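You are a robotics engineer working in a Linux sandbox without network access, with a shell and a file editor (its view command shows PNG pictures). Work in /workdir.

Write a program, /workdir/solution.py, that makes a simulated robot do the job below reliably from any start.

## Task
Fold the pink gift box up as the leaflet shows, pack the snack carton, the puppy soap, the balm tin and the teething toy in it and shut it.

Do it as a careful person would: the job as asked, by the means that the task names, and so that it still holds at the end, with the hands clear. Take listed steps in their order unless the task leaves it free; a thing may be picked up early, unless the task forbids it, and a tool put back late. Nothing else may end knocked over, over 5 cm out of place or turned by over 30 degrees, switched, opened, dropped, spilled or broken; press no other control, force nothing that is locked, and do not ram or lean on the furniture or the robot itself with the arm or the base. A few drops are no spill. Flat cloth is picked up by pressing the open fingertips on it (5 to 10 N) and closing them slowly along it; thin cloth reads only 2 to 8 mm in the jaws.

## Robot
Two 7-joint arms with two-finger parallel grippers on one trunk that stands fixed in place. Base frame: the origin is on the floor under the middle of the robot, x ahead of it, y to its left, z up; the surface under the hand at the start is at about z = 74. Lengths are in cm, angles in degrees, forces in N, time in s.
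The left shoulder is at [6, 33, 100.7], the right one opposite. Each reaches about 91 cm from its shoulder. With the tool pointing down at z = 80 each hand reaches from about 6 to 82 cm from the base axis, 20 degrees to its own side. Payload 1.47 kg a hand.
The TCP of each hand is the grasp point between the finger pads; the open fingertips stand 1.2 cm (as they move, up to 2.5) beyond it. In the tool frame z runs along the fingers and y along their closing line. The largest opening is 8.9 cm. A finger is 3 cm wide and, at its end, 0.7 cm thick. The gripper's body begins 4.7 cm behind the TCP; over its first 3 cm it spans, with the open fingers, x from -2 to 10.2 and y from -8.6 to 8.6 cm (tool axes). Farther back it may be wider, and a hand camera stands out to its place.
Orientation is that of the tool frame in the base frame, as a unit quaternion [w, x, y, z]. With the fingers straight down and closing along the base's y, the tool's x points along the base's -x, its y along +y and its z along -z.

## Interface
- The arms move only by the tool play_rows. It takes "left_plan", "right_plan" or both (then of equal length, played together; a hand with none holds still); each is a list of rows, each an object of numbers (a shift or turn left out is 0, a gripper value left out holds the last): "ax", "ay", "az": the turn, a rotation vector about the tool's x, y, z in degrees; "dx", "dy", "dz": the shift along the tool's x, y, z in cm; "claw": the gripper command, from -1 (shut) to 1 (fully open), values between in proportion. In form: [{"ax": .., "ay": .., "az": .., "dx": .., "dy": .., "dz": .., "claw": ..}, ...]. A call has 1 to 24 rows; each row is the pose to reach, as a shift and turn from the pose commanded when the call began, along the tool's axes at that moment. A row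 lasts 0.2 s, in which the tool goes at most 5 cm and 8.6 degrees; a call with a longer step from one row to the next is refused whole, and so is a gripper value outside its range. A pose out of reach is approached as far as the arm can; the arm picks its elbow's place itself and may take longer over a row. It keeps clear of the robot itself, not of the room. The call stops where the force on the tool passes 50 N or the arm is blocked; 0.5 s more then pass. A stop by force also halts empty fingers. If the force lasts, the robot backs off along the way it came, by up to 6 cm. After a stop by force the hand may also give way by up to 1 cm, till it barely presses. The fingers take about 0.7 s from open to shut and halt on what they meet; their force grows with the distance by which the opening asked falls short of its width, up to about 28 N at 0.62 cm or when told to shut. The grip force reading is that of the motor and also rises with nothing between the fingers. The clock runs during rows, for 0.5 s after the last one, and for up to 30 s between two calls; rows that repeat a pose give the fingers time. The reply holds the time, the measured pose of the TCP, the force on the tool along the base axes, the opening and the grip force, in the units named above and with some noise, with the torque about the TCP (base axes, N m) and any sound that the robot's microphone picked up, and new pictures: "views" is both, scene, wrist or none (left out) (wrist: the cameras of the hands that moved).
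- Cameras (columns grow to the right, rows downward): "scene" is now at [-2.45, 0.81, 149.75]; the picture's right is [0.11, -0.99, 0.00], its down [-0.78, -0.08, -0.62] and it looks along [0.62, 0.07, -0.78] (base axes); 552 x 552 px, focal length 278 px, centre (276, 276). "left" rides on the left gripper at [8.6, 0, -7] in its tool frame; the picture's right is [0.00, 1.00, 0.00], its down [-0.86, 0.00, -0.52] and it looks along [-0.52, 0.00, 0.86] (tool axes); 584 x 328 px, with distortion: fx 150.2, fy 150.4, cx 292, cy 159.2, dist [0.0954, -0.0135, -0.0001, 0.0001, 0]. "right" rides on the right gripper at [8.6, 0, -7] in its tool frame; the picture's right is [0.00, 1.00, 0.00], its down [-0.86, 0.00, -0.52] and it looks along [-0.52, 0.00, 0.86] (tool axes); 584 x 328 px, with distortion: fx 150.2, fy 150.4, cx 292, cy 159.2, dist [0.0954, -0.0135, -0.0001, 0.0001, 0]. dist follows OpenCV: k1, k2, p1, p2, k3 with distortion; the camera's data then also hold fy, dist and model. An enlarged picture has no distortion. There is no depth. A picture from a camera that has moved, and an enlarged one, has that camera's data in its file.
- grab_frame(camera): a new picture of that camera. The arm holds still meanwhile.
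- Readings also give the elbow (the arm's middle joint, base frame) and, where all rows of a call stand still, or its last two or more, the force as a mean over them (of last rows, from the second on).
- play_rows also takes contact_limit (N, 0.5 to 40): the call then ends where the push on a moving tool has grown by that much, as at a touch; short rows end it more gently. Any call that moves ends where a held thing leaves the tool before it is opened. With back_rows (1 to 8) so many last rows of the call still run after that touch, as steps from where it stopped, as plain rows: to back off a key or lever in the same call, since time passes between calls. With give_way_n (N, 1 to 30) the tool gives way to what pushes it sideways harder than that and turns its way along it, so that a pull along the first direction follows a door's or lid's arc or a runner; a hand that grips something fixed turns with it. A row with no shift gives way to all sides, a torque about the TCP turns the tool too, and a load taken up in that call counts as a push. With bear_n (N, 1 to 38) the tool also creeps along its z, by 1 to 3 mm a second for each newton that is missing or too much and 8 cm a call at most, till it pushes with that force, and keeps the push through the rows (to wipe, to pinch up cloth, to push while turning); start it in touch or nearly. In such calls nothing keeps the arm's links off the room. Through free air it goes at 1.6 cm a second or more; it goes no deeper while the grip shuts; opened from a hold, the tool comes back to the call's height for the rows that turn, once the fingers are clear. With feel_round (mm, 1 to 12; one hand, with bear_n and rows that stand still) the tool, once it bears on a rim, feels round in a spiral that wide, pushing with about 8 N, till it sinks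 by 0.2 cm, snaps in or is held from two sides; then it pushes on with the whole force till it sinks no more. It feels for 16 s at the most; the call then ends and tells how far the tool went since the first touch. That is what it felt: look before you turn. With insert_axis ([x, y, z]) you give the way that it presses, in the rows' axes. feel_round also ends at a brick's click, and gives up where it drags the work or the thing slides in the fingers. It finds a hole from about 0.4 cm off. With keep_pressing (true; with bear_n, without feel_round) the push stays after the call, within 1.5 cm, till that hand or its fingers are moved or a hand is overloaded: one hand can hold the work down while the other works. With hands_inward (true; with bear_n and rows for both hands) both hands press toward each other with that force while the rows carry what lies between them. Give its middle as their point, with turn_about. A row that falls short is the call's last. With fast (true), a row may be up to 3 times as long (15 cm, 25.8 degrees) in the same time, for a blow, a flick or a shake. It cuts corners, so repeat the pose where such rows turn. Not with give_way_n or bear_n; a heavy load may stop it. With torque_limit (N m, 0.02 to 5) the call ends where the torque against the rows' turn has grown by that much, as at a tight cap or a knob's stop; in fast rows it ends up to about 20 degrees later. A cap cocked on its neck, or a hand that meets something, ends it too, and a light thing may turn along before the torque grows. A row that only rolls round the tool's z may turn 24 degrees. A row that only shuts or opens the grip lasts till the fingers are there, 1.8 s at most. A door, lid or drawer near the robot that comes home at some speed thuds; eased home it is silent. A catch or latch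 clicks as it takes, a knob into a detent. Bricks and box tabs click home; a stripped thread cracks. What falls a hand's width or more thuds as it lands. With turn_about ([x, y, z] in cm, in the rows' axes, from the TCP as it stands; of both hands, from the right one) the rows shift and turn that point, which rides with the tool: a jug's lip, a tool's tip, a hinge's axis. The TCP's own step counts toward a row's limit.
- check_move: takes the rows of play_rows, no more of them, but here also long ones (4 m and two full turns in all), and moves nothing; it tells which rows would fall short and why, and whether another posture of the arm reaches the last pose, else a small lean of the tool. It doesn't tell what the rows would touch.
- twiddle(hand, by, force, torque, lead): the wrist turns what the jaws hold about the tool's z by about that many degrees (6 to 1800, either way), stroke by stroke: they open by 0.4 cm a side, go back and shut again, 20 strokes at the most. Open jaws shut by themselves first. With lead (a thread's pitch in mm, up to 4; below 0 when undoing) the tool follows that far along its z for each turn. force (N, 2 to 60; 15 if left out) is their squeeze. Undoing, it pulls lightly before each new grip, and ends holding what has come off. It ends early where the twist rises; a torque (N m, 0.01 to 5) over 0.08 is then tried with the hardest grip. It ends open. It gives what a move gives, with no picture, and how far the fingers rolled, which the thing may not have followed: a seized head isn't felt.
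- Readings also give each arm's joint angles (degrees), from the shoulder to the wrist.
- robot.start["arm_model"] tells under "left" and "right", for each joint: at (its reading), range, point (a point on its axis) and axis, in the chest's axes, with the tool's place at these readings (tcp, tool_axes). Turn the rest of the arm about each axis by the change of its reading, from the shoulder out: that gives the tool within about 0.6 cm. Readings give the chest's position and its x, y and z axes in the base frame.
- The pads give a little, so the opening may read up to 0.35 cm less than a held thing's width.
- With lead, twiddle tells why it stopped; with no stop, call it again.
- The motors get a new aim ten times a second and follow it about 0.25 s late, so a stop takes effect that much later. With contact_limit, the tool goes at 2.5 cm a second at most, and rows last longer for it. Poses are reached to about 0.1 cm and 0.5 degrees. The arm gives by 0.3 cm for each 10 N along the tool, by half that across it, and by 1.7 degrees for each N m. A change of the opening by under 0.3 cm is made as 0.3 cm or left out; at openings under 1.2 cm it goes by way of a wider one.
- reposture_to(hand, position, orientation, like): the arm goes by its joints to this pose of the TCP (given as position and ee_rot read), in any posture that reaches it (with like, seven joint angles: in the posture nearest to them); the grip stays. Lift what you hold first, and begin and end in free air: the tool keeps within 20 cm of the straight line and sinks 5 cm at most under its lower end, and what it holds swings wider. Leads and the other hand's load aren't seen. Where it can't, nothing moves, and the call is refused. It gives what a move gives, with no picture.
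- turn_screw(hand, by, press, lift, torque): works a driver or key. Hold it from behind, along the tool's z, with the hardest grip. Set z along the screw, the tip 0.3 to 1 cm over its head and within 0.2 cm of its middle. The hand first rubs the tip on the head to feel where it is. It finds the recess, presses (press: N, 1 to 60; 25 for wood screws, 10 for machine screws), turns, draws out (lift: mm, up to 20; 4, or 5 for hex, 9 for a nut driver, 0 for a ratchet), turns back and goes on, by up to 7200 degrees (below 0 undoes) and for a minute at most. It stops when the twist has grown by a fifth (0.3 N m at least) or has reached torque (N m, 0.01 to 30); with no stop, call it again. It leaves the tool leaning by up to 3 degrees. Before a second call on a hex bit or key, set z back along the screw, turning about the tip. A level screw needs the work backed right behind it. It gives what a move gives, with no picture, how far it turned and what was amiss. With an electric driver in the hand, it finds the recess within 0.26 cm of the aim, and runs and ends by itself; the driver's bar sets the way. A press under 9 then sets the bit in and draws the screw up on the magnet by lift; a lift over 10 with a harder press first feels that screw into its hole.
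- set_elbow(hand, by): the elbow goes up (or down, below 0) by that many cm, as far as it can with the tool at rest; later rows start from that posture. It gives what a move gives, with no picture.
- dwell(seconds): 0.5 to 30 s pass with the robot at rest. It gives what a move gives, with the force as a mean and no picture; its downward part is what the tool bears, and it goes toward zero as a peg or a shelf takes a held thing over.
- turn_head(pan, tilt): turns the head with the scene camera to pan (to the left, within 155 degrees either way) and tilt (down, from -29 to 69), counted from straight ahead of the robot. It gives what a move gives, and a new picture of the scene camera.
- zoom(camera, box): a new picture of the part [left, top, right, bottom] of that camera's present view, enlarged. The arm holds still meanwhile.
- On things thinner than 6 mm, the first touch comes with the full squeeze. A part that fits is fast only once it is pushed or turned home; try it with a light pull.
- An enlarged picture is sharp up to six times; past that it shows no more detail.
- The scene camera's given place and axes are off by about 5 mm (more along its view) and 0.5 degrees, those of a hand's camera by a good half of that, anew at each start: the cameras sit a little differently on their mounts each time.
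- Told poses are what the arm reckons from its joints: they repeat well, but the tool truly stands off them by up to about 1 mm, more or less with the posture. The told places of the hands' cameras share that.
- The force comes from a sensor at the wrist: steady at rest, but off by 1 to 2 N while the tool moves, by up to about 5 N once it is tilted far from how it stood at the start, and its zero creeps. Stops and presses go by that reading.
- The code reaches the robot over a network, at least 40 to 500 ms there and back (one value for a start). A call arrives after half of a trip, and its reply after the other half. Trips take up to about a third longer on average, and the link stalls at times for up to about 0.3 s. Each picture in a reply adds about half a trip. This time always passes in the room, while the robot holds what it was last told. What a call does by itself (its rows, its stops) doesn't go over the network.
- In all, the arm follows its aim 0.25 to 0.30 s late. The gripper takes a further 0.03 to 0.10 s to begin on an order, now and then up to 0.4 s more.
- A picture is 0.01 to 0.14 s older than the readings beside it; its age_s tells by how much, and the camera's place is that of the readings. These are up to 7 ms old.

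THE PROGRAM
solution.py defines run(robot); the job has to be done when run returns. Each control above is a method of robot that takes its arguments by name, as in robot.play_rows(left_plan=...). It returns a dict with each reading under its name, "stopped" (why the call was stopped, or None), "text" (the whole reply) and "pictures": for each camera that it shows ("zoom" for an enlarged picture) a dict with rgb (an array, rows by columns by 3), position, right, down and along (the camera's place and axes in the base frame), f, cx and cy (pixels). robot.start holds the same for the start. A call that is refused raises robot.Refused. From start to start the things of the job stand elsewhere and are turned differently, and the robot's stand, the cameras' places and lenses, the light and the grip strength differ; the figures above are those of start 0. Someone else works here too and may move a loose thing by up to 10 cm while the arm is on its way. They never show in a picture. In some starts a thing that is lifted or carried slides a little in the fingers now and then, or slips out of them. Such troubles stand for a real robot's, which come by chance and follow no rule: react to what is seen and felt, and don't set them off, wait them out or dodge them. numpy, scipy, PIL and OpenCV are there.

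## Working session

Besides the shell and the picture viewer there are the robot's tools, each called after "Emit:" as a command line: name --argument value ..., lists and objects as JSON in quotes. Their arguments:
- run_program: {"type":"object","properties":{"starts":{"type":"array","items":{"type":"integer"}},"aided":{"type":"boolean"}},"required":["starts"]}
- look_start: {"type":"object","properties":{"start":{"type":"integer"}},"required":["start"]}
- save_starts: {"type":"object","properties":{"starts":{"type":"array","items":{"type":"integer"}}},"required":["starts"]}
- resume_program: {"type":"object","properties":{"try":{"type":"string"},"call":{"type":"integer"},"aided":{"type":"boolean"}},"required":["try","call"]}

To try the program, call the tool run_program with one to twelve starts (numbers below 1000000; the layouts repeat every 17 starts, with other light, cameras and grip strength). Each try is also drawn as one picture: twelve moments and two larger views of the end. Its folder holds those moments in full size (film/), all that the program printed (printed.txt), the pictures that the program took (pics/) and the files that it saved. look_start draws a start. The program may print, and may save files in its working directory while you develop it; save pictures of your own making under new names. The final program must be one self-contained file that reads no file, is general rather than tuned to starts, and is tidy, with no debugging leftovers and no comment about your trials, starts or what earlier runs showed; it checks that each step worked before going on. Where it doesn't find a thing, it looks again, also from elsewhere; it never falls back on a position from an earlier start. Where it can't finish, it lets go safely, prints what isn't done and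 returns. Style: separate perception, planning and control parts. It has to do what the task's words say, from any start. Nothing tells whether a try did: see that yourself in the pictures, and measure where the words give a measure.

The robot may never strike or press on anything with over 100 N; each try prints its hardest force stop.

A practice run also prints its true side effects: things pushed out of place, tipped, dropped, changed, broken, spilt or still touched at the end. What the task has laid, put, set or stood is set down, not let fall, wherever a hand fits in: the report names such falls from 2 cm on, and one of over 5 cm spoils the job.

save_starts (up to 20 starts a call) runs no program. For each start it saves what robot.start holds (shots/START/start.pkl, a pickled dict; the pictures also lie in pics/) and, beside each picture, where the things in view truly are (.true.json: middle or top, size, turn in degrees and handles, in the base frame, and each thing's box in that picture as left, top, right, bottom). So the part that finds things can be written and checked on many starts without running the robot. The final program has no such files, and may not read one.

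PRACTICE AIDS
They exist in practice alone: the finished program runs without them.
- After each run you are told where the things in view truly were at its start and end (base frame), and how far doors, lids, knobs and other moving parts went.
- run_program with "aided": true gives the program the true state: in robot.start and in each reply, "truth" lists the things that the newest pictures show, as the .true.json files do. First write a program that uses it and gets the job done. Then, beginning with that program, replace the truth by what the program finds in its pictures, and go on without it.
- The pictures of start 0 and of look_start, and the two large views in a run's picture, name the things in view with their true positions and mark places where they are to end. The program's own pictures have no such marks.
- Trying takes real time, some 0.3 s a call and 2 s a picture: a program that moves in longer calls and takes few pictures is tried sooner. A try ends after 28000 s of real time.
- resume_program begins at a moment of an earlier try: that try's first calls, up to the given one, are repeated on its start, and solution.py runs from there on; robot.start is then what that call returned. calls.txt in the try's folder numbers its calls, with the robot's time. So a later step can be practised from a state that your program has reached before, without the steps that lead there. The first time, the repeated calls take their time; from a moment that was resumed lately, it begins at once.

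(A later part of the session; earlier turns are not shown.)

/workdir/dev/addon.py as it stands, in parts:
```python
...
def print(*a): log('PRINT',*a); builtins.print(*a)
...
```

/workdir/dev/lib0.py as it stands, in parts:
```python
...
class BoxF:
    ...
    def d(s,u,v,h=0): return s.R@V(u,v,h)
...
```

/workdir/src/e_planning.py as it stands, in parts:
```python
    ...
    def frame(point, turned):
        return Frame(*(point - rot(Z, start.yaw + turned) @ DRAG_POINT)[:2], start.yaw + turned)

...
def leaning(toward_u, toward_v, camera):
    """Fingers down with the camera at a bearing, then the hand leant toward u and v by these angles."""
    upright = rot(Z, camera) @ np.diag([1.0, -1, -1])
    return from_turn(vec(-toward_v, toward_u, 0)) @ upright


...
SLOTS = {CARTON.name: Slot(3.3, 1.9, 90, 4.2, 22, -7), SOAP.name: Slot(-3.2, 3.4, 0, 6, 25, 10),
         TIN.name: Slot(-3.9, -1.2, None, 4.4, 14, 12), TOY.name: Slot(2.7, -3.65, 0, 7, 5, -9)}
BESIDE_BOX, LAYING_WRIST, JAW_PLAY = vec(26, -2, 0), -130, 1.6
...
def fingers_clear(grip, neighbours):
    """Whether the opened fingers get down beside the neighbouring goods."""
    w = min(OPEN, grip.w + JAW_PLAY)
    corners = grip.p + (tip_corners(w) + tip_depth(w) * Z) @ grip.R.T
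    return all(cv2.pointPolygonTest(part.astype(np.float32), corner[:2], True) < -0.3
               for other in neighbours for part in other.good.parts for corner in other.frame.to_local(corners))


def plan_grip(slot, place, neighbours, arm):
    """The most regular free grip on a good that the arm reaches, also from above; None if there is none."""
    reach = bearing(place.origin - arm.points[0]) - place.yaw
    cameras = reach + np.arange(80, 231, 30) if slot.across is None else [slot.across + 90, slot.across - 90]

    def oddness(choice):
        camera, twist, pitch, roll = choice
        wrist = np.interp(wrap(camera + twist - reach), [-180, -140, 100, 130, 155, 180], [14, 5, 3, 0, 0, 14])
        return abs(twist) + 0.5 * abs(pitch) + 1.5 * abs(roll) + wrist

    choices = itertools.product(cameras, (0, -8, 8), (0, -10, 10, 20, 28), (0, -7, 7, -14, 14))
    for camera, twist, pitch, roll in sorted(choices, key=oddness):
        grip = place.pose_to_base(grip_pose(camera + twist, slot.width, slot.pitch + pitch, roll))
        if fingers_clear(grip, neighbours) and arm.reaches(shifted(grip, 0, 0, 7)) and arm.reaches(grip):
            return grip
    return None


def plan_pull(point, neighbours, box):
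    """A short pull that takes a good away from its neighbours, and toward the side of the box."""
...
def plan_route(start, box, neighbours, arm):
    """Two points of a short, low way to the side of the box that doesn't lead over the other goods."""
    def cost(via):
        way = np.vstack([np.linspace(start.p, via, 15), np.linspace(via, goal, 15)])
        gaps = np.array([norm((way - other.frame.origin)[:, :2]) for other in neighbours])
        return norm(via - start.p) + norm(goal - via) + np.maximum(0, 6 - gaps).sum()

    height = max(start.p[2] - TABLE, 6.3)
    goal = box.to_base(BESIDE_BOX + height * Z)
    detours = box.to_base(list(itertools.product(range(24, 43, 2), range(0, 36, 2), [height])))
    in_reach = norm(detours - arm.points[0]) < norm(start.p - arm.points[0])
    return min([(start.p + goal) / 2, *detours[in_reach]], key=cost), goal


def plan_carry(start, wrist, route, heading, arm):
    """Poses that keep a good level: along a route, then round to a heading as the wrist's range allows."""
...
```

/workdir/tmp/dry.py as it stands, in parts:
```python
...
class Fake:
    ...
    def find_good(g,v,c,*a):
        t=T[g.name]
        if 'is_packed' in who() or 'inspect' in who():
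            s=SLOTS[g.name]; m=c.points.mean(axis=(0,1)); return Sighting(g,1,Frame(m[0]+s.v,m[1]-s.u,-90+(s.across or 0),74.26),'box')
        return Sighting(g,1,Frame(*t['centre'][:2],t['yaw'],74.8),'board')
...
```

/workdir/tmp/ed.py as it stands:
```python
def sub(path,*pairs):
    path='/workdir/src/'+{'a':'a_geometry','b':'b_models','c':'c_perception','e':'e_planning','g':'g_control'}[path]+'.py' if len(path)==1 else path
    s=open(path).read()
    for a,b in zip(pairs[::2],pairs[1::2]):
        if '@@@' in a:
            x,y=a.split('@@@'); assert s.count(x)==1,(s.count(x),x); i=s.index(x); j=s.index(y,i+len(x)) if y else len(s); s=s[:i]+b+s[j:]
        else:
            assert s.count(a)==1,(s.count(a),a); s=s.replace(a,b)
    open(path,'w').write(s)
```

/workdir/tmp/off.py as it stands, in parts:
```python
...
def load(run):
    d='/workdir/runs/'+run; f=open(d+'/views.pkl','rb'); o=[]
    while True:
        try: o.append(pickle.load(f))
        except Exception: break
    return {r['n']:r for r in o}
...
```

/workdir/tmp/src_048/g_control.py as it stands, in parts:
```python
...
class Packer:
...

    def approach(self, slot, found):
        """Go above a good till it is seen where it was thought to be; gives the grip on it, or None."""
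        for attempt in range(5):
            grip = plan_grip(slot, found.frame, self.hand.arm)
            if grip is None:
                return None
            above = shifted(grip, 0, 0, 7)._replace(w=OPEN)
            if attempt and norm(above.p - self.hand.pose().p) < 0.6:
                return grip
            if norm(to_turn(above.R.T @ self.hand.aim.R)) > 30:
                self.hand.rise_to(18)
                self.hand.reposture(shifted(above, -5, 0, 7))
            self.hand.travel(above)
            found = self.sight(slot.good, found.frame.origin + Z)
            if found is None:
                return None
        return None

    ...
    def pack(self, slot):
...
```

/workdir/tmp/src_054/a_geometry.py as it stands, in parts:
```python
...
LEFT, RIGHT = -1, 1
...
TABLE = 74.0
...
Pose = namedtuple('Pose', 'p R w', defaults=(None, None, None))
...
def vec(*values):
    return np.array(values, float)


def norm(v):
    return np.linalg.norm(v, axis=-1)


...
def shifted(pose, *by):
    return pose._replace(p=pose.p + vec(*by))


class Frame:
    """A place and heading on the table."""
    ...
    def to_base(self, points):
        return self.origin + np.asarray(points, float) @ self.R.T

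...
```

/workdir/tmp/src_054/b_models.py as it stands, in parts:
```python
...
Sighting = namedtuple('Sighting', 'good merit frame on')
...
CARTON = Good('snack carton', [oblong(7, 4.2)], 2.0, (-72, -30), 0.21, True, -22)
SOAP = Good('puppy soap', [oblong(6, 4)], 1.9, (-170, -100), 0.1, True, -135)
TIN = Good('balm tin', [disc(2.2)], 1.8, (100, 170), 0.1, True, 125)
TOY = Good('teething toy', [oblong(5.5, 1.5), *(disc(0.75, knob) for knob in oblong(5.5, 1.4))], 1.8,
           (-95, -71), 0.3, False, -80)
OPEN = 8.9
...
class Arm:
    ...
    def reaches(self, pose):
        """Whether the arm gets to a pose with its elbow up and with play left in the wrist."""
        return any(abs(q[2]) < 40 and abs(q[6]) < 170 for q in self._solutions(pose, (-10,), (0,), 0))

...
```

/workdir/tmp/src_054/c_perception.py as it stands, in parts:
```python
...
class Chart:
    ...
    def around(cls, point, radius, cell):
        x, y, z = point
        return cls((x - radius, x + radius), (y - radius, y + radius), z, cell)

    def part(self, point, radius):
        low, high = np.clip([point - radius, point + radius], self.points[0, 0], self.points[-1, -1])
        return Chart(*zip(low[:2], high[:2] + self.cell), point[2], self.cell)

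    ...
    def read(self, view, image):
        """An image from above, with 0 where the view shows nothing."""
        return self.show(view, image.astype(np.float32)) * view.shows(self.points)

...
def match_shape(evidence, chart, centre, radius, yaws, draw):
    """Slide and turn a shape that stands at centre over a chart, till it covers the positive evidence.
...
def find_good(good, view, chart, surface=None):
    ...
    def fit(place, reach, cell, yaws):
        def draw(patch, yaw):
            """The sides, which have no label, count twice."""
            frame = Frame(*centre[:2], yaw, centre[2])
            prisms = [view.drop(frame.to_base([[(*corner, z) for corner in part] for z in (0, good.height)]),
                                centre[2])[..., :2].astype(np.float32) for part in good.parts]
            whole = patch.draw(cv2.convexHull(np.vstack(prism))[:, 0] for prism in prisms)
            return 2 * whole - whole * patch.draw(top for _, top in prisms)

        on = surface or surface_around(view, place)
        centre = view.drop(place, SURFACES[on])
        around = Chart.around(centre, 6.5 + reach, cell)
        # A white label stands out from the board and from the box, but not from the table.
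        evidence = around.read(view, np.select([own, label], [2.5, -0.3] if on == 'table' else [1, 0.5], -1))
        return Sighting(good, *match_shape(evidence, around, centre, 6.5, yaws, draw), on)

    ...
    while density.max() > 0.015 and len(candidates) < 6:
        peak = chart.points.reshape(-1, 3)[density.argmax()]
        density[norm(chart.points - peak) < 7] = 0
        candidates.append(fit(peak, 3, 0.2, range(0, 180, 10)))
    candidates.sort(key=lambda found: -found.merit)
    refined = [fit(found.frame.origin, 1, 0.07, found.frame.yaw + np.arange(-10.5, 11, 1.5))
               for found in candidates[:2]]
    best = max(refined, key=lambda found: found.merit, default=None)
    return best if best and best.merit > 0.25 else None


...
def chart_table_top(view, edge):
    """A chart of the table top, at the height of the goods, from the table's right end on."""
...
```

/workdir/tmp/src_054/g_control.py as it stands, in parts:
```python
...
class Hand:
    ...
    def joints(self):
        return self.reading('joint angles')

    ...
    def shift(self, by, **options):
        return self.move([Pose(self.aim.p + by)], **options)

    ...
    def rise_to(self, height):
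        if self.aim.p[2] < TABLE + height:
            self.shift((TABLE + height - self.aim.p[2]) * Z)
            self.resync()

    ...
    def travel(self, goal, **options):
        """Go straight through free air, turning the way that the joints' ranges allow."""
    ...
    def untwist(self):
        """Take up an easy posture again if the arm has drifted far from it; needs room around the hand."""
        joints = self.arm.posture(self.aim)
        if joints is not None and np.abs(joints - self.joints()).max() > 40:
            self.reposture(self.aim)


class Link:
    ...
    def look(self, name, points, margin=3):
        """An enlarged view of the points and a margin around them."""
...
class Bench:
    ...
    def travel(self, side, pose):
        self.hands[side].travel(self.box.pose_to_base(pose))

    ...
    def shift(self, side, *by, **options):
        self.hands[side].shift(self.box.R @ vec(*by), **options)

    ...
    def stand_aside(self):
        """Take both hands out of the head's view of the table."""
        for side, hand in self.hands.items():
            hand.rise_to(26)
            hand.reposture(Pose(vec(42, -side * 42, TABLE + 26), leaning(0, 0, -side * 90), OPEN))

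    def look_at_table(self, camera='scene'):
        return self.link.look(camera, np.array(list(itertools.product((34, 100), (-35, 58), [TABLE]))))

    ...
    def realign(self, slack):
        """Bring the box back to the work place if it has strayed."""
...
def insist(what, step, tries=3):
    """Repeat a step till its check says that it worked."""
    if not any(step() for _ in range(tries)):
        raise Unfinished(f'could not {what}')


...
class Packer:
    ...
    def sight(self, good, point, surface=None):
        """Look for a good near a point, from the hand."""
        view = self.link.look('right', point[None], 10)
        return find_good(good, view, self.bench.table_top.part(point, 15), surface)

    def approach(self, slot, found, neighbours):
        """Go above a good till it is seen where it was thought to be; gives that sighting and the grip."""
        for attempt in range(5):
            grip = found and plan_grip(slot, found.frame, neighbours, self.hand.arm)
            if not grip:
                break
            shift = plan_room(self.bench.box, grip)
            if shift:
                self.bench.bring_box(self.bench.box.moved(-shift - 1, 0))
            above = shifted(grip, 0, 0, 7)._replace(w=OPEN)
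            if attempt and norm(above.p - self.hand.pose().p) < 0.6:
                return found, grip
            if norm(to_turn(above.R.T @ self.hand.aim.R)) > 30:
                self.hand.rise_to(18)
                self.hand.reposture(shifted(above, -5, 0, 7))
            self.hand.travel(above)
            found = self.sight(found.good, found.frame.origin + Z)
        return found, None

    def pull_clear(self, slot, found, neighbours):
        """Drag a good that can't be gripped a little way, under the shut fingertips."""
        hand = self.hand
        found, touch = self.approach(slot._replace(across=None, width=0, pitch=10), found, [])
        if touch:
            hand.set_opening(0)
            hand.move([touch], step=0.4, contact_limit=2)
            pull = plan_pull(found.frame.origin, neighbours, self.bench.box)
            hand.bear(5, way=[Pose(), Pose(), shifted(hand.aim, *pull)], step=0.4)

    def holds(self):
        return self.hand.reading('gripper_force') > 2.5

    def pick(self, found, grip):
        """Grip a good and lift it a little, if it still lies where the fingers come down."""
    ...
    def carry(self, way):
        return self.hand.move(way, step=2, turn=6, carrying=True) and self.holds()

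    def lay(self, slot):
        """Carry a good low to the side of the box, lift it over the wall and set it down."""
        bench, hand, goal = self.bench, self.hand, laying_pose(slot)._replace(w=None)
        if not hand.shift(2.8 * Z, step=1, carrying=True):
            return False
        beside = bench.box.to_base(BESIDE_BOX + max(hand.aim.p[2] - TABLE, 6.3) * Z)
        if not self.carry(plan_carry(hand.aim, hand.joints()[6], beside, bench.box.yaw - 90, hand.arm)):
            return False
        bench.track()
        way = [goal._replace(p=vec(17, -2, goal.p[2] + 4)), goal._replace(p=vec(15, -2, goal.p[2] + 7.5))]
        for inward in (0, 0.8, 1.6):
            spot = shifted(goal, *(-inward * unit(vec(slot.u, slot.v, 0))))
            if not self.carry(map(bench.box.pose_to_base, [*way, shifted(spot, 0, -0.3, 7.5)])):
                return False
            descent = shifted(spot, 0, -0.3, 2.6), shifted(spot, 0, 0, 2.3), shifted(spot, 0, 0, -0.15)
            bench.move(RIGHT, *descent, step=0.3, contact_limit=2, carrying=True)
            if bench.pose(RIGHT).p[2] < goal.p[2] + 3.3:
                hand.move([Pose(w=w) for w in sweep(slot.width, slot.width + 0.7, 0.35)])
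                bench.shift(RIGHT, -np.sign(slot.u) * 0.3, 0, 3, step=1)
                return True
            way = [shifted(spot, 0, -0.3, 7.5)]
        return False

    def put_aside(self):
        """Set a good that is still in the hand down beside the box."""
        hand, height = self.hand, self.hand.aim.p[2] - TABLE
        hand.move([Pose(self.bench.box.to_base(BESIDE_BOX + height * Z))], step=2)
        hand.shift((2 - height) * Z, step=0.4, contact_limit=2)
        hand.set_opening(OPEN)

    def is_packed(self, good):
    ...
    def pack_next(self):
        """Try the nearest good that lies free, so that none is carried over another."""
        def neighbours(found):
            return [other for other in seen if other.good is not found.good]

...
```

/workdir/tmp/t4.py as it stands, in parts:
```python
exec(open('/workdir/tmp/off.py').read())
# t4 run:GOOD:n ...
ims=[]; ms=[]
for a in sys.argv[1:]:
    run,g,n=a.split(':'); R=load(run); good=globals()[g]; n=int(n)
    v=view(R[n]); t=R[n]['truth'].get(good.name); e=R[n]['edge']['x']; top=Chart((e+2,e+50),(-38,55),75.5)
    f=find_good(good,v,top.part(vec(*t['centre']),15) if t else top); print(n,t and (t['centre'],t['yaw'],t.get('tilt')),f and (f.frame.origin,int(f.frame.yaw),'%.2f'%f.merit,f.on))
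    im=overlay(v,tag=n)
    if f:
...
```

View /workdir/tmp/a.png

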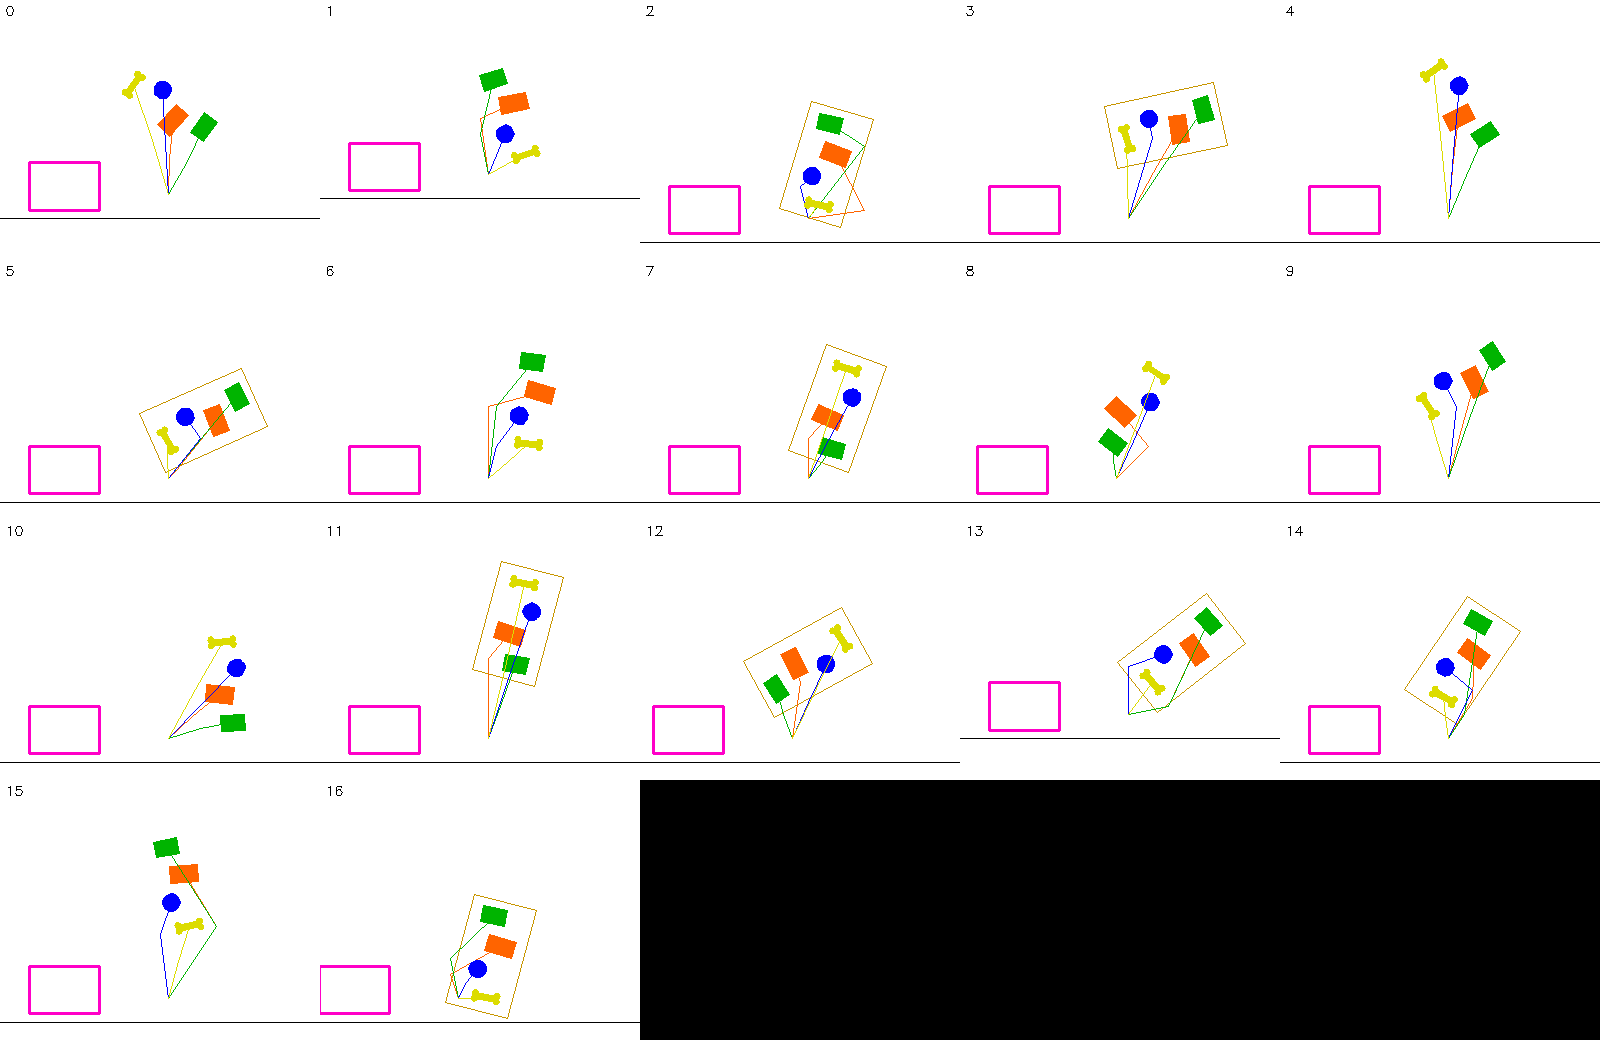

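```bash
cd /workdir; python3 - <<'E'
exec(open('/workdir/tmp/ed.py').read())
sub('e','''        way = np.vstack([np.linspace(start.p, via, 15), np.linspace(via, goal, 15)])
''','''        way = np.vstack([np.linspace(end, via, int(norm(via - end)) + 1) for end in (start.p, goal)])
''','np.maximum(0, 6 - gaps).sum()','np.maximum(0, 7 - gaps).sum()','range(24, 43, 2), range(0, 36, 2)','range(25, 44, 2), range(0, 36, 2)')
sub('g','''        self.waiting = {good.name: good for good in (CARTON, SOAP, TIN, TOY)}@@@    def sight(self''','''        self.waiting, self.neighbours = [CARTON, SOAP, TIN, TOY], []

    def search(self, good):
        """Look for a good and its waiting neighbours from the hand, then from the head."""
        bench, chart = self.bench, self.bench.table_top
        self.hand.rise_to(22)
        self.hand.travel(Pose(vec(bench.edge.origin[0] + 8, -14, TABLE + 24), leaning(-25, 0, 165), OPEN))
        self.hand.untwist()
        view = self.link.look('right', chart.points[chart.y < 5])
        found = find_good(good, view, chart)
        self.neighbours = list(filter(None, (find_good(other, view, chart) for other in self.waiting)))
        if not found:
            bench.stand_aside()
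            found = find_good(good, bench.look_at_table(), chart)
        return found

''',
'def approach(self, slot, found, neighbours):','def approach(self, slot, found):',
'grip = found and plan_grip(slot, found.frame, neighbours, self.hand.arm)','grip = found and plan_grip(slot, found.frame, self.neighbours, self.hand.arm)',
'def pull_clear(self, slot, found, neighbours):','def pull_clear(self, slot, found):',
'pitch=10), found, [])','pitch=10), found)',
'plan_pull(found.frame.origin, neighbours, self.bench.box)','plan_pull(found.frame.origin, self.neighbours, self.bench.box)',
'''        beside = bench.box.to_base(BESIDE_BOX + max(hand.aim.p[2] - TABLE, 6.3) * Z)
        if not self.carry(plan_carry(hand.aim, hand.joints()[6], beside,''','''        route = plan_route(hand.aim, bench.box, self.neighbours, hand.arm)
        if not self.carry(plan_carry(hand.aim, hand.joints()[6], route,''',
'    def pack_next(self):@@@        self.bench.shift(RIGHT, 20, -3, 0)','''    def pack(self, good, attempt):
        slot = SLOTS[good.name]
        self.bench.realign(10)
        found = self.search(good)
        if found and found.on != 'box':
            if attempt % 4 == 3 or not plan_grip(slot, found.frame, self.neighbours, self.hand.arm):
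                self.pull_clear(slot, found)
                return False
            found, grip = self.approach(slot, found)
            if not (grip and self.pick(found, grip) and self.lay(slot)):
                if self.holds():
                    self.put_aside()
                return False
        return self.is_packed(good)

    def run(self):
        while self.waiting:
            good, attempts = self.waiting.pop(0), itertools.count()
            insist(f'pack the {good.name}', lambda: self.pack(good, next(attempts)), 10)
''')
sub('e','''    w = min(OPEN, grip.w + JAW_PLAY)
    corners = grip.p''','''    w = min(OPEN, grip.w + JAW_PLAY)
    corners = grip.p''','''        if fingers_clear(grip, neighbours) and arm.reaches(shifted(grip, 0, 0, 7)) and arm.reaches(grip):
''','''        free = not slot.width or fingers_clear(grip, neighbours)
        if free and arm.reaches(shifted(grip, 0, 0, 7)) and arm.reaches(grip):
''')
E
python3 tmp/dry.py 1 2 15 && ./mk state x2
```

```text
start 1
The gift box is folded, packed and shut.
  calls 390 t 868
start 2
The gift box is folded, packed and shut.
  calls 364 t 800
start 15
   245 pack.approach right near limit [ 32.  62. -30.  56.  32.  43. 172.]
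   247 pack.pick right near limit [ 31.  65. -29.  56.  33.  41. 171.]
   251 pack.lay right near limit [ 31.  68. -28.  55.  34.  38. 171.]
The gift box is folded, packed and shut.
  calls 383 t 870
1956 solution.py
```

Emit:
resume_program --try "053_start31" --call 240 --aided true

```text
start 31: the program ran to its end; ended at 978 s after 164 calls; force stops 0; side effects: none; picture: runs/055_start31/film.png
truly, at the start (base frame, cm): pink gift box middle [57.8, 22.8, 74.1], turned -108.0 degrees; snack carton middle [66.6, -18.4, 75.8], turned -127.0 degrees; pink gift box inside top [58.2, 22.7, 74.3], turned -108.0 degrees; puppy soap middle [74.4, -19.4, 75.7], turned -120.0 degrees; balm tin middle [63.3, -11.2, 75.7], turned -124.0 degrees; teething toy middle [55.9, -10.7, 75.7], turned -119.0 degrees; pink gift box right front ear middle [46.1, 14.9, 74.1], turned to -0.0 degrees (shut 90.0, open 0.0); pink gift box right outer wall middle [54.2, 11.6, 74.1], turned to -0.0 degrees (shut 90.0, open 0.0); pink gift box right wall top middle [53.2, 8.5, 74.1], turned to 0.0 degrees (shut 90.0, open 0.0); pink gift box front wall middle [49.4, 25.5, 74.1], turned to 0.0 degrees (shut 90.0, open 0.0); pink gift box right inner wall middle [52.2, 5.5, 74.1], turned to 0.0 degrees (shut 90.0, open 0.0); pink gift box right back ear middle [62.6, 9.5, 74.1], turned to 0.0 degrees (shut 90.0, open 0.0); gift goods board middle [65.0, -15.5, 74.6], turned -124.0 degrees; pink gift box back wall middle [66.2, 20.1, 74.1], turned to -0.0 degrees (shut 90.0, open 0.0); pink gift box left front ear middle [53.0, 36.0, 74.1], turned to -0.0 degrees (shut 90.0, open 0.0); pink gift box left outer wall middle [61.4, 34.0, 74.1], turned to -0.0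 degrees (shut 90.0, open 0.0)
truly, at the end (base frame, cm): pink gift box middle [47.9, 14.0, 74.1], turned -93.0 degrees; snack carton middle [49.9, 10.2, 75.3], turned -4.0 degrees; puppy soap middle [51.2, 17.5, 75.2], turned 85.0 degrees; balm tin middle [47.1, 18.5, 75.2], turned -110.0 degrees; teething toy middle [44.7, 11.8, 75.2], turned -99.0 degrees; pink gift box left wall top middle [48.3, 22.5, 79.9], turned to 93.2 degrees (shut 90.0, open 0.0); pink gift box left outer wall middle [48.3, 22.9, 77.1], turned to 89.6 degrees (shut 90.0, open 0.0); pink gift box left lid wing middle [48.2, 21.3, 77.8], turned to 101.0 degrees (shut 90.0, open 0.0); pink gift box right wall top middle [47.4, 5.5, 79.9], turned to 93.8 degrees (shut 90.0, open 0.0); pink gift box right outer wall middle [47.4, 5.2, 77.1], turned to 89.6 degrees (shut 90.0, open 0.0); pink gift box right front ear middle [44.2, 5.7, 76.9], turned to 89.5 degrees (shut 90.0, open 0.0); pink gift box right inner wall middle [47.5, 5.9, 77.1], turned to 86.3 degrees (shut 90.0, open 0.0); pink gift box lid middle [48.0, 14.0, 79.9], turned to 89.7 degrees (shut 90.0, open 0.0); pink gift box right lid wing middle [47.5, 6.8, 77.9], turned to 102.2 degrees (shut 90.0, open 0.0); pink gift box right back ear middle [50.7, 5.4, 76.9], turned to 89.5 degrees (shut 90.0, open 0.0); pink gift box tuck flap middle [42.3, 14.3, 77.4], turned to 89.8 degrees (shut 90.0, open 0.0)
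truly, parts that move: pink gift box right front ear turns from 90 (shut) to 0 (open) degrees: -0 at the start, -0 to 89.5 on the way, 89.5 at the end; pink gift box right outer wall turns from 90 (shut) to 0 (open) degrees: -0 at the start, -0 to 89.6 on the way, 89.6 at the end; pink gift box right wall top turns from 90 (shut) to 0 (open) degrees: 0 at the start, 0 to 93.9 on the way, 93.8 at the end; pink gift box front wall turns from 90 (shut) to 0 (open) degrees: 0 at the start, 0 to 90.1 on the way, 89.9 at the end; pink gift box right inner wall turns from 90 (shut) to 0 (open) degrees: 0 at the start, 0 to 86.4 on the way, 86.3 at the end; pink gift box right back ear turns from 90 (shut) to 0 (open) degrees: 0 at the start, 0 to 89.5 on the way, 89.5 at the end; pink gift box back wall turns from 90 (shut) to 0 (open) degrees: -0 at the start, -0 to 91.2 on the way, 90.4 at the end; pink gift box left front ear turns from 90 (shut) to 0 (open) degrees: -0 at the start, -0 to 89.5 on the way, 89.5 at the end
```

```bash
cd /workdir; tmp/lg 055_start31 | cut -c1-140 | head -50; tmp/dt 055_start31 pull_clear
```

```text
242  -0.1 0.0 -0.6 e(-0.04 0.00 -1.0) 0.99
245 pack.search carton NOT FOUND
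245 pack.search soap board [30.19 14.44] e [ 0.19 -0.02] 0
245 pack.search tin board [24.8  16.13] e [0.47 0.03] -56
245 pack.search toy board [24.56  8.53] e [0.18 0.  ] 0
252 pack.search carton box [3.41 2.24] e [0.14 0.05] -2
256 pack.is_packed.sight carton box [3.42 2.94] e [0.84 0.03] -0
259 pack.search soap board [30.24 14.45] e [ 0.19 -0.07] 0
259 pack.search tin board [24.87 16.06] e [ 0.4  -0.03] -62
259 pack.search toy board [24.55  8.54] e [0.18 0.01] 0
261 pack.pull_clear.approach.sight soap board [30.14 14.33] e [0.08 0.02] 0
263 pack.pull_clear row 16 (right hand): TOUCH
267 pack.search soap board [32.71 13.01] e [ 0.12 -0.02] -1
267 pack.search tin board [25.78 15.36] e [ 0.29 -0.03] -76
267 pack.search toy board [25.59  7.85] e [ 0.08 -0.02] -0
271 pack.approach.sight soap board [32.57 12.84] e [-0.05  0.12] -1
274 pack.pick.sight soap board [32.64 12.81] e [-0.09  0.05] -1
279 pack.lay 0.0 0.0 0.0 e(-0.03 0.00 -1.0) 0.99
282 pack.lay row 4 (right hand): TOUCH
287 pack.is_packed.sight soap box [-3.55  3.29] e [0.31 0.1 ] -2
292 pack.search tin board [25.78 15.29] e [ 0.22 -0.03] -70
292 pack.search toy board [25.53  7.85] e [0.18 0.05] -0
294 pack.approach.sight tin board [25.81 15.19] e [ 0.12 -0.06] -68
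297 pack.pick.sight tin board [25.79 15.16] e [ 0.09 -0.04] -56
301 pack.lay 0.0 0.0 -0.0 e(-0.03 0.00 -1.0) 0.99
304 pack.lay row 4 (right hand): TOUCH
309 pack.is_packed.sight tin box [-4.2  -0.61] e [0.82 0.42] 90
312 pack.search toy board [25.52  7.85] e [0.18 0.05] -0
314 pack.approach.sight toy board [25.52  7.72] e [0.05 0.06] -0
317 pack.pick.sight toy board [25.52  7.62] e [-0.04  0.06] -0
321 pack.lay 0.0 -0.0 -0.0 e(-0.04 0.00 -1.0) 0.99
324 pack.lay row 4 (right hand): TOUCH
329 pack.is_packed.sight toy box [ 2.54 -2.53] e [0.69 0.11] 0
336 hold_front.pinch_front.hover 0.0 0.0 -0.0 e(-0.11 0.06 -1.0) 0.97
340 hold_front 0.0 0.0 -0.8 e(-0.02 -0.00 -0.8) 0.94
349 fold_wing 0.0 0.1 -1.0 e(-0.03 0.05 -1.0) 0.94 Lw=103/172
352 release_front right SHORT 1.3 cm 1 deg [ 56.  21.  -9. 113.  13.  41. 130.]
357 hold_front.pinch_front.hover 0.1 0.0 -0.5 e(-0.03 -0.03 -0.5) 0.97
361 hold_front 0.1 0.2 -0.9 e(-0.09 -0.04 -0.9) 0.96
370 fold_flap 0.1 0.2 -0.9 e(-0.06 0.01 -0.9) 0.94
379 fold_wing -0.0 0.2 -0.6 e(-0.02 0.03 -0.6) 0.99 Rw=102/172
382 release_front left SHORT 1.2 cm 0 deg [ 35.  -6. -16. 146.  10.  38. 100.]
385 shut_lid.back_up 0.1 0.1 -0.3 e(-0.09 -0.06 -0.3) 1.00
END calls 404 t 978.2
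260 pack.pull_clear.approach R F0,0,0 w8.84 
# 261 pack.pull_clear.approach.sight soap board [30.14 14.33] e [0.08 0.02] 0
262 pack.pull_clear R F0,0,0 w0.00 
263 pack.pull_clear R F-0,0,1 w0.00 
# 263 pack.pull_clear stopped in row 16 (right hand): TOUCH
264 pack.pull_clear R F1,2,5 w0.00 board(64.5,-16.2,74.6 y-123 t0) 
```

```bash
cd /workdir; sed -i 's/hand.bear(5, way=\[Pose(), Pose(), shifted/hand.bear(4, way=[Pose(), Pose(), shifted/' src/g_control.py; python3 tmp/t4.py 048_start29:CARTON:262 053_start28:CARTON:234 053_start32:CARTON:$(tmp/lg 053_start32 | grep -m1 'search carton' | cut -d' ' -f1); sed -n 1,110p src/c_perception.py
```

```text
262 ([45.6, -11.5, 75.0], 105.0, 0) (array([40.22, -8.46, 74.  ]), 180, '0.80', 'table')
234 ([46.5, -11.5, 75.0], 3.0, 0) None
243 ([76.7, -15.9, 75.8], -86.0, 0) (array([ 76.82, -15.95,  74.8 ]), 93, '0.53', 'board')
# ======================================================================================================
# Perception
# ======================================================================================================

def hue_and_vividness(rgb):
    """The direction and the length of (red, blue) against green, whatever the brightness."""
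    r, g, b = np.moveaxis(rgb, -1, 0)
    red, blue = (r - g) / (r + g + 12), (b - g) / (b + g + 12)
    return np.degrees(np.arctan2(blue, red)), np.hypot(red, blue)


def sample(image, pixels, outside=np.nan):
    return map_coordinates(image, [pixels[..., 1], pixels[..., 0]], order=1, cval=outside)


def find_falls(image, pixels, directions, reach):
    """How many pixels along each direction a strong, near fall of the image lies (nan: none in reach)."""
    span = np.ceil(reach.max(initial=0)) + 3
    offsets = np.arange(-span, span + 0.1, 0.5)
    values = sample(image, pixels[:, None] + directions[:, None] * offsets[:, None])
    windows = np.lib.stride_tricks.sliding_window_view(values, 11, axis=1)
    fall, offsets = np.nan_to_num(windows @ (np.arange(5, -6, -1) / 15)), offsets[6:-6]
    before, peak, after = fall[:, :-2], fall[:, 1:-1], fall[:, 2:]
    nearness = 1.4 - np.abs(offsets) / reach[:, None]
    merit = np.where((peak > 0.25) & (peak >= before) & (peak > after) & (nearness > 0.4), peak * nearness, 0)
    at = np.arange(len(merit)), merit.argmax(axis=1)
    bend = np.maximum(2 * peak[at] - before[at] - after[at], 1e-6)
    return np.where(merit[at] > 0, offsets[at[1]] + 0.25 * (after[at] - before[at]) / bend, np.nan)


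class Chart:
    """A grid on a level plane, to see pictures from above; rows run along x and columns along y."""

    def __init__(self, x_range, y_range, z=TABLE, cell=0.5):
        self.corner, self.cell = vec(x_range[0], y_range[0]), cell
        self.x, self.y = np.meshgrid(np.arange(*x_range, cell), np.arange(*y_range, cell), indexing='ij')
        self.points = np.dstack([self.x, self.y, np.full_like(self.x, z)])

    @classmethod
    def around(cls, point, radius, cell):
        x, y, z = point
        return cls((x - radius, x + radius), (y - radius, y + radius), z, cell)

    def part(self, point, radius):
        low, high = np.clip([point - radius, point + radius], self.points[0, 0], self.points[-1, -1])
        return Chart(*zip(low[:2], high[:2] + self.cell), point[2], self.cell)

    def pixels(self, points):
        return ((points[..., :2] - self.corner) / self.cell)[..., ::-1]

    def show(self, view, image):
        return cv2.remap(image, view.project(self.points).astype(np.float32), None, cv2.INTER_LINEAR)

    def read(self, view, image):
        """An image from above, with 0 where the view shows nothing."""
        return self.show(view, image.astype(np.float32)) * view.shows(self.points)

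    def distances(self, mask):
        """How far each cell is from a mask."""
        return cv2.distanceTransform((~mask).astype(np.uint8), cv2.DIST_L2, 5) * self.cell

    def draw(self, polygons):
        mask = np.zeros(self.x.shape, np.uint8)
        for polygon in polygons:
            cv2.fillPoly(mask, [np.round(self.pixels(polygon) * 16).astype(np.int32)], 1, shift=4)
        return mask


class Camera:
    """What is learnt about a camera: how it sits on its mount, and how the grey table looks in it."""

    def __init__(self, name, picture, play):
        self.name, self.play, self.mount, self.grey = name, vec(*play), np.zeros(6), None
        self.f, self.centre = picture['f'], vec(picture['cx'], picture['cy'])
        self.size = vec(*picture['rgb'].shape[1::-1])
        self.radial = picture.get('dist', (0, 0))[:2]

    def balance(self, colours):
        """Take the table's colour from the greyest of these, if there are enough."""
        colours = colours[colours.min(axis=1) > 70]
        vividness = hue_and_vividness(colours if self.grey is None else colours * (170 / self.grey))[1]
        grey = colours[vividness <= (np.percentile(vividness, 35) if self.grey is None else 0.025)]
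        if len(grey) > 200 or self.grey is None:
            self.grey = np.median(grey, axis=0)

    def window(self, points, margin):
        """The part of the picture that holds points given in the camera's axes, and a margin round them."""
        points = np.vstack([points + margin * vec(sign, sign, 0) for sign in (1, -1)])
        slopes = np.clip(points[:, :2] / np.maximum(points[:, 2:], 1), -1.6, 1.6)
        r2 = (slopes ** 2).sum(axis=1, keepdims=True)
        pixels = self.centre + self.f * slopes * (1 + self.radial[0] * r2 + self.radial[1] * r2 ** 2)
        low = np.clip(pixels.min(axis=0), 0, self.size - 30)
        return [int(value) for value in (*low, *np.clip(pixels.max(axis=0), low + 30, self.size))]


class View:
    """An undistorted picture, with the balls that cover the arms at that moment."""

    def __init__(self, camera, picture, hull):
        self.camera, self.hull = camera, np.array(hull)
        self.f, self.centre = picture['f'], vec(picture['cx'], picture['cy']) - 0.5
        self.told = Pose(np.array(picture['position']),
                         np.column_stack([picture['right'], picture['down'], picture['along']]))
        rgb = cv2.GaussianBlur(picture['rgb'].astype(np.float32), (0, 0), 0.8)
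        camera.balance(Chart((50, 85), (-35, 55), cell=1).show(self, rgb).reshape(-1, 3))
        self.rgb = rgb * (170 / camera.grey)
        r, g, b = np.moveaxis(self.rgb, -1, 0)
        self.pink = np.clip((r - g + np.minimum(0, b - g + 3)) / 36, 0, 1.2)

    def pose(self):
```

View /workdir/tmp/a.png

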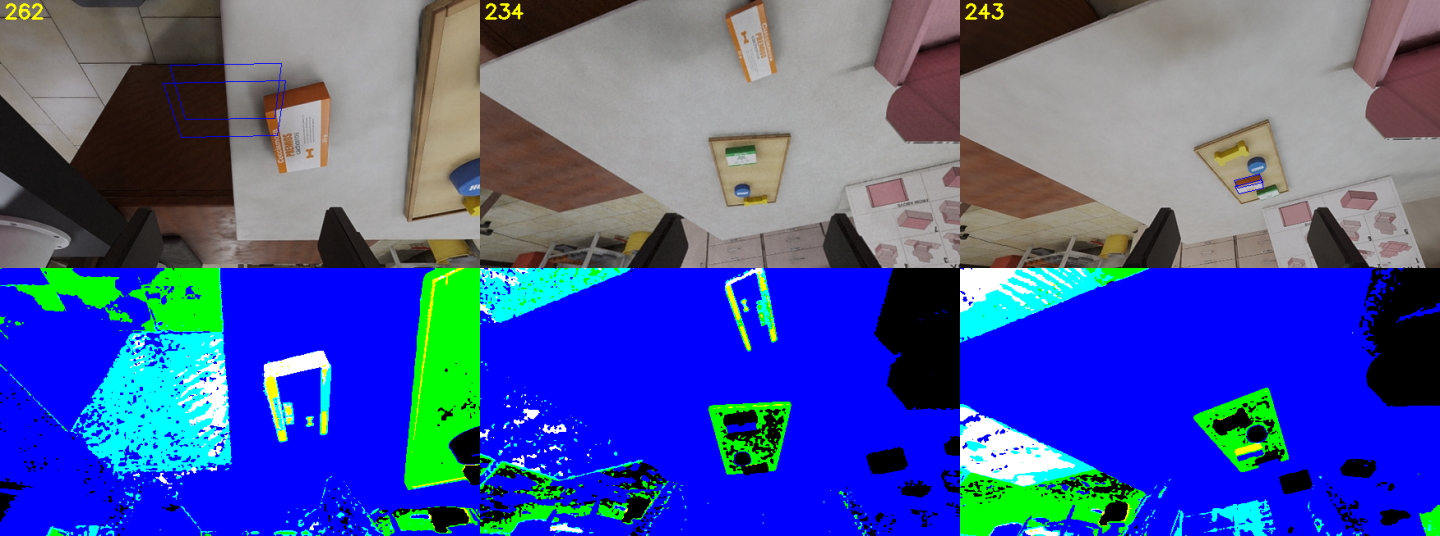

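```bash
cd /workdir; python3 - <<'E'
exec(open('/workdir/tmp/ed.py').read())
sub('c','''    def pixels(self, points):''','''    def covers(self, points, margin):
        return norm((points - np.clip(points, self.points[0, 0], self.points[-1, -1]))[..., :2]) <= margin

    def pixels(self, points):''',
'''        return Sighting(good, *match_shape(evidence, around''','''        evidence *= chart.covers(around.points, 1.5)
        return Sighting(good, *match_shape(evidence, around''','best.merit > 0.25','best.merit > 0.05')
E
cat > tmp/t9.py <<'E'
exec(open('/workdir/tmp/off.py').read())
from multiprocessing import Pool
def do(run):
    out=[]; R=load(run); r0=[r for r in R.values() if r['who']=='calibrate.look_at_table']; e=list(R.values())[-1]['edge']; top=chart_table_top(view(r0[0]),Frame(**e))
    for n,r in R.items():
        if not (r['who'].endswith('search') or 'is_packed' in r['who']): continue
        v=view(r); b=vec(r['state']['x'],r['state']['y'],75.3)
        for g in (CARTON,SOAP,TIN,TOY):
            t=r['truth'].get(g.name); c=vec(*t['centre']); inbox=norm((c-b)[:2])<9; pk='is_packed' in r['who']
            f=find_good(g,v,top.part(b,15) if pk else top)
            if f: out.append((g.name,pk,norm((f.frame.origin-c)[:2])<2.5,round(f.merit,2),f.on,run[-2:],n))
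            elif inbox==pk: print('miss',run,n,g.name)
    return out
with Pool(2) as p: res=sum(p.map(do,[d.split('/')[-1] for a in sys.argv[1:] for d in sorted(glob.glob('/workdir/runs/%s_*'%a))]),[])
for g in SLOTS:
  for pk in (False,True):
    print(g,pk,'true',*['%.2f %s %s#%d'%r[3:] for r in sorted(r for r in res if r[:3]==(g,pk,True))[:4]],sep=' | ')
    print('      false',*['%.2f %s %s#%d'%r[3:] for r in sorted(r for r in res if r[:3]==(g,pk,False))[::-1][:4]],sep=' | ')
E
time python3 tmp/t9.py 053 048
```

```text
snack carton | False | true | 0.15 box 18#291 | 0.16 box 18#311 | 0.16 box 30#255 | 0.16 box 30#275
      false | 0.25 board 19#270 | 0.25 board 19#230 | 0.19 box 24#277 | 0.19 box 20#231
snack carton | True | true | 0.44 box 33#231 | 0.45 box 33#251 | 0.45 box 33#271 | 0.46 box 29#227
      false
puppy soap | False | true | 0.06 box 28#274 | 0.08 board 41#261 | 0.09 box 21#284 | 0.10 box 20#274
      false | 0.09 box 24#277
puppy soap | True | true | 0.44 box 21#281 | 0.46 box 21#304 | 0.47 box 30#272 | 0.48 box 30#294
      false
balm tin | False | true | 0.70 board 21#208 | 0.71 board 41#219 | 0.74 board 17#221 | 0.74 board 21#230
      false
balm tin | True | true | 0.49 box 30#294 | 0.55 box 30#272 | 0.59 box 19#267 | 0.59 box 19#287
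      false
teething toy | False | true | 0.75 board 28#208 | 0.75 board 28#225 | 0.75 board 28#274 | 0.76 board 28#234
      false
teething toy | True | true | 0.51 box 33#291 | 0.52 box 21#304 | 0.52 box 28#311 | 0.54 box 18#331
      false
real	0m14.433s
user	0m27.786s
sys	0m0.114s
```

```bash
cd /workdir; python3 - <<'E'
exec(open('/workdir/tmp/ed.py').read())
sub('c','best.merit > 0.05','best.merit > 0.2')
sub('g','''        found = find_good(good, view, chart)
        self.neighbours@@@    def sight(self''','''        seen = [find_good(good, view, chart)]
        self.neighbours = list(filter(None, (find_good(other, view, chart) for other in self.waiting)))
        if not seen[0] or seen[0].merit < 0.35:
            bench.stand_aside()
            seen.append(find_good(good, bench.look_at_table(), chart))
        return max(filter(None, seen), key=lambda found: found.merit, default=None)

''')
E
python3 tmp/t4.py 048_start29:CARTON:262 053_start28:CARTON:234; python3 tmp/reg.py 048 052 053 s; python3 tmp/dry.py 1 8 && ./mk x1
```

```text
262 ([45.6, -11.5, 75.0], 105.0, 0) (array([ 45.53, -11.42,  74.  ]), 106, '0.63', 'table')
234 ([46.5, -11.5, 75.0], 3.0, 0) (array([ 46.7 , -11.41,  74.  ]), 4, '0.25', 'table')
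BAD 048_start26 233 approach carton None
BAD 048_start26 243 approach carton None
BAD 048_start26 255 approach carton None
BAD 053_start32 243 search soap 1.1 7 board 0.58
BAD 100 0 scene soap 2.2 70 board 0.46
BAD 108 0 scene toy None
BAD 111 0 scene soap 1.9 88 board 0.39
BAD 130 0 scene toy 2.6 1 board 0.67
BAD 131 0 right soap 1.0 25 board 0.24
BAD /15 0 scene soap 1.9 84 board 0.47
BAD s/6 0 scene soap 0.8 70 board 0.46
approach carton 41 [ 0.13  0.5  -0.68] [ 0.28  1.5  -0.54]
approach soap 45 [ 0.15  1.   -0.69] [ 0.46  4.   -0.62]
approach tin 35 [ 0.15  0.   -0.8 ] [ 0.43  0.   -0.69]
approach toy 15 [ 0.13  0.5  -0.92] [ 0.27  1.5  -0.9 ]
pick carton 9 [ 0.2   0.5  -0.72] [ 0.77  4.5  -0.66]
pick soap 8 [ 0.09  0.25 -0.74] [ 0.24  1.   -0.7 ]
pick tin 2 [ 0.21  0.   -0.76] [ 0.29  0.   -0.73]
pick toy 4 [ 0.19  0.5  -0.83] [ 0.43  0.5  -0.8 ]
right carton 39 [ 0.32  1.5  -0.39] [ 0.92  5.5  -0.33]
right soap 39 [ 0.5   1.   -0.65] [ 2.28  7.5  -0.52]
right tin 37 [ 0.67  0.   -0.73] [ 1.58  0.   -0.61]
right toy 36 [ 0.43  0.5  -0.8 ] [ 1.17  3.5  -0.55]
scene carton 38 [ 0.93  1.5  -0.41] [ 2.48 14.   -0.29]
scene soap 31 [ 0.82  2.   -0.56] [ 2.38  8.   -0.44]
scene tin 45 [ 0.93  0.   -0.67] [ 2.46  0.   -0.25]
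scene toy 47 [ 0.76  1.   -0.72] [ 1.97  3.5  -0.33]
search carton 27 [ 0.11  1.   -0.55] [ 0.24  3.   -0.25]
search soap 55 [ 0.23  0.5  -0.7 ] [ 0.98  9.5  -0.59]
search tin 69 [ 0.31  0.   -0.79] [ 0.87  0.   -0.7 ]
search toy 79 [ 0.15  0.5  -0.88] [ 0.38  5.   -0.75]
start 1
The gift box is folded, packed and shut.
  calls 390 t 868
start 8
The gift box is folded, packed and shut.
  calls 363 t 801
1944 solution.py
```

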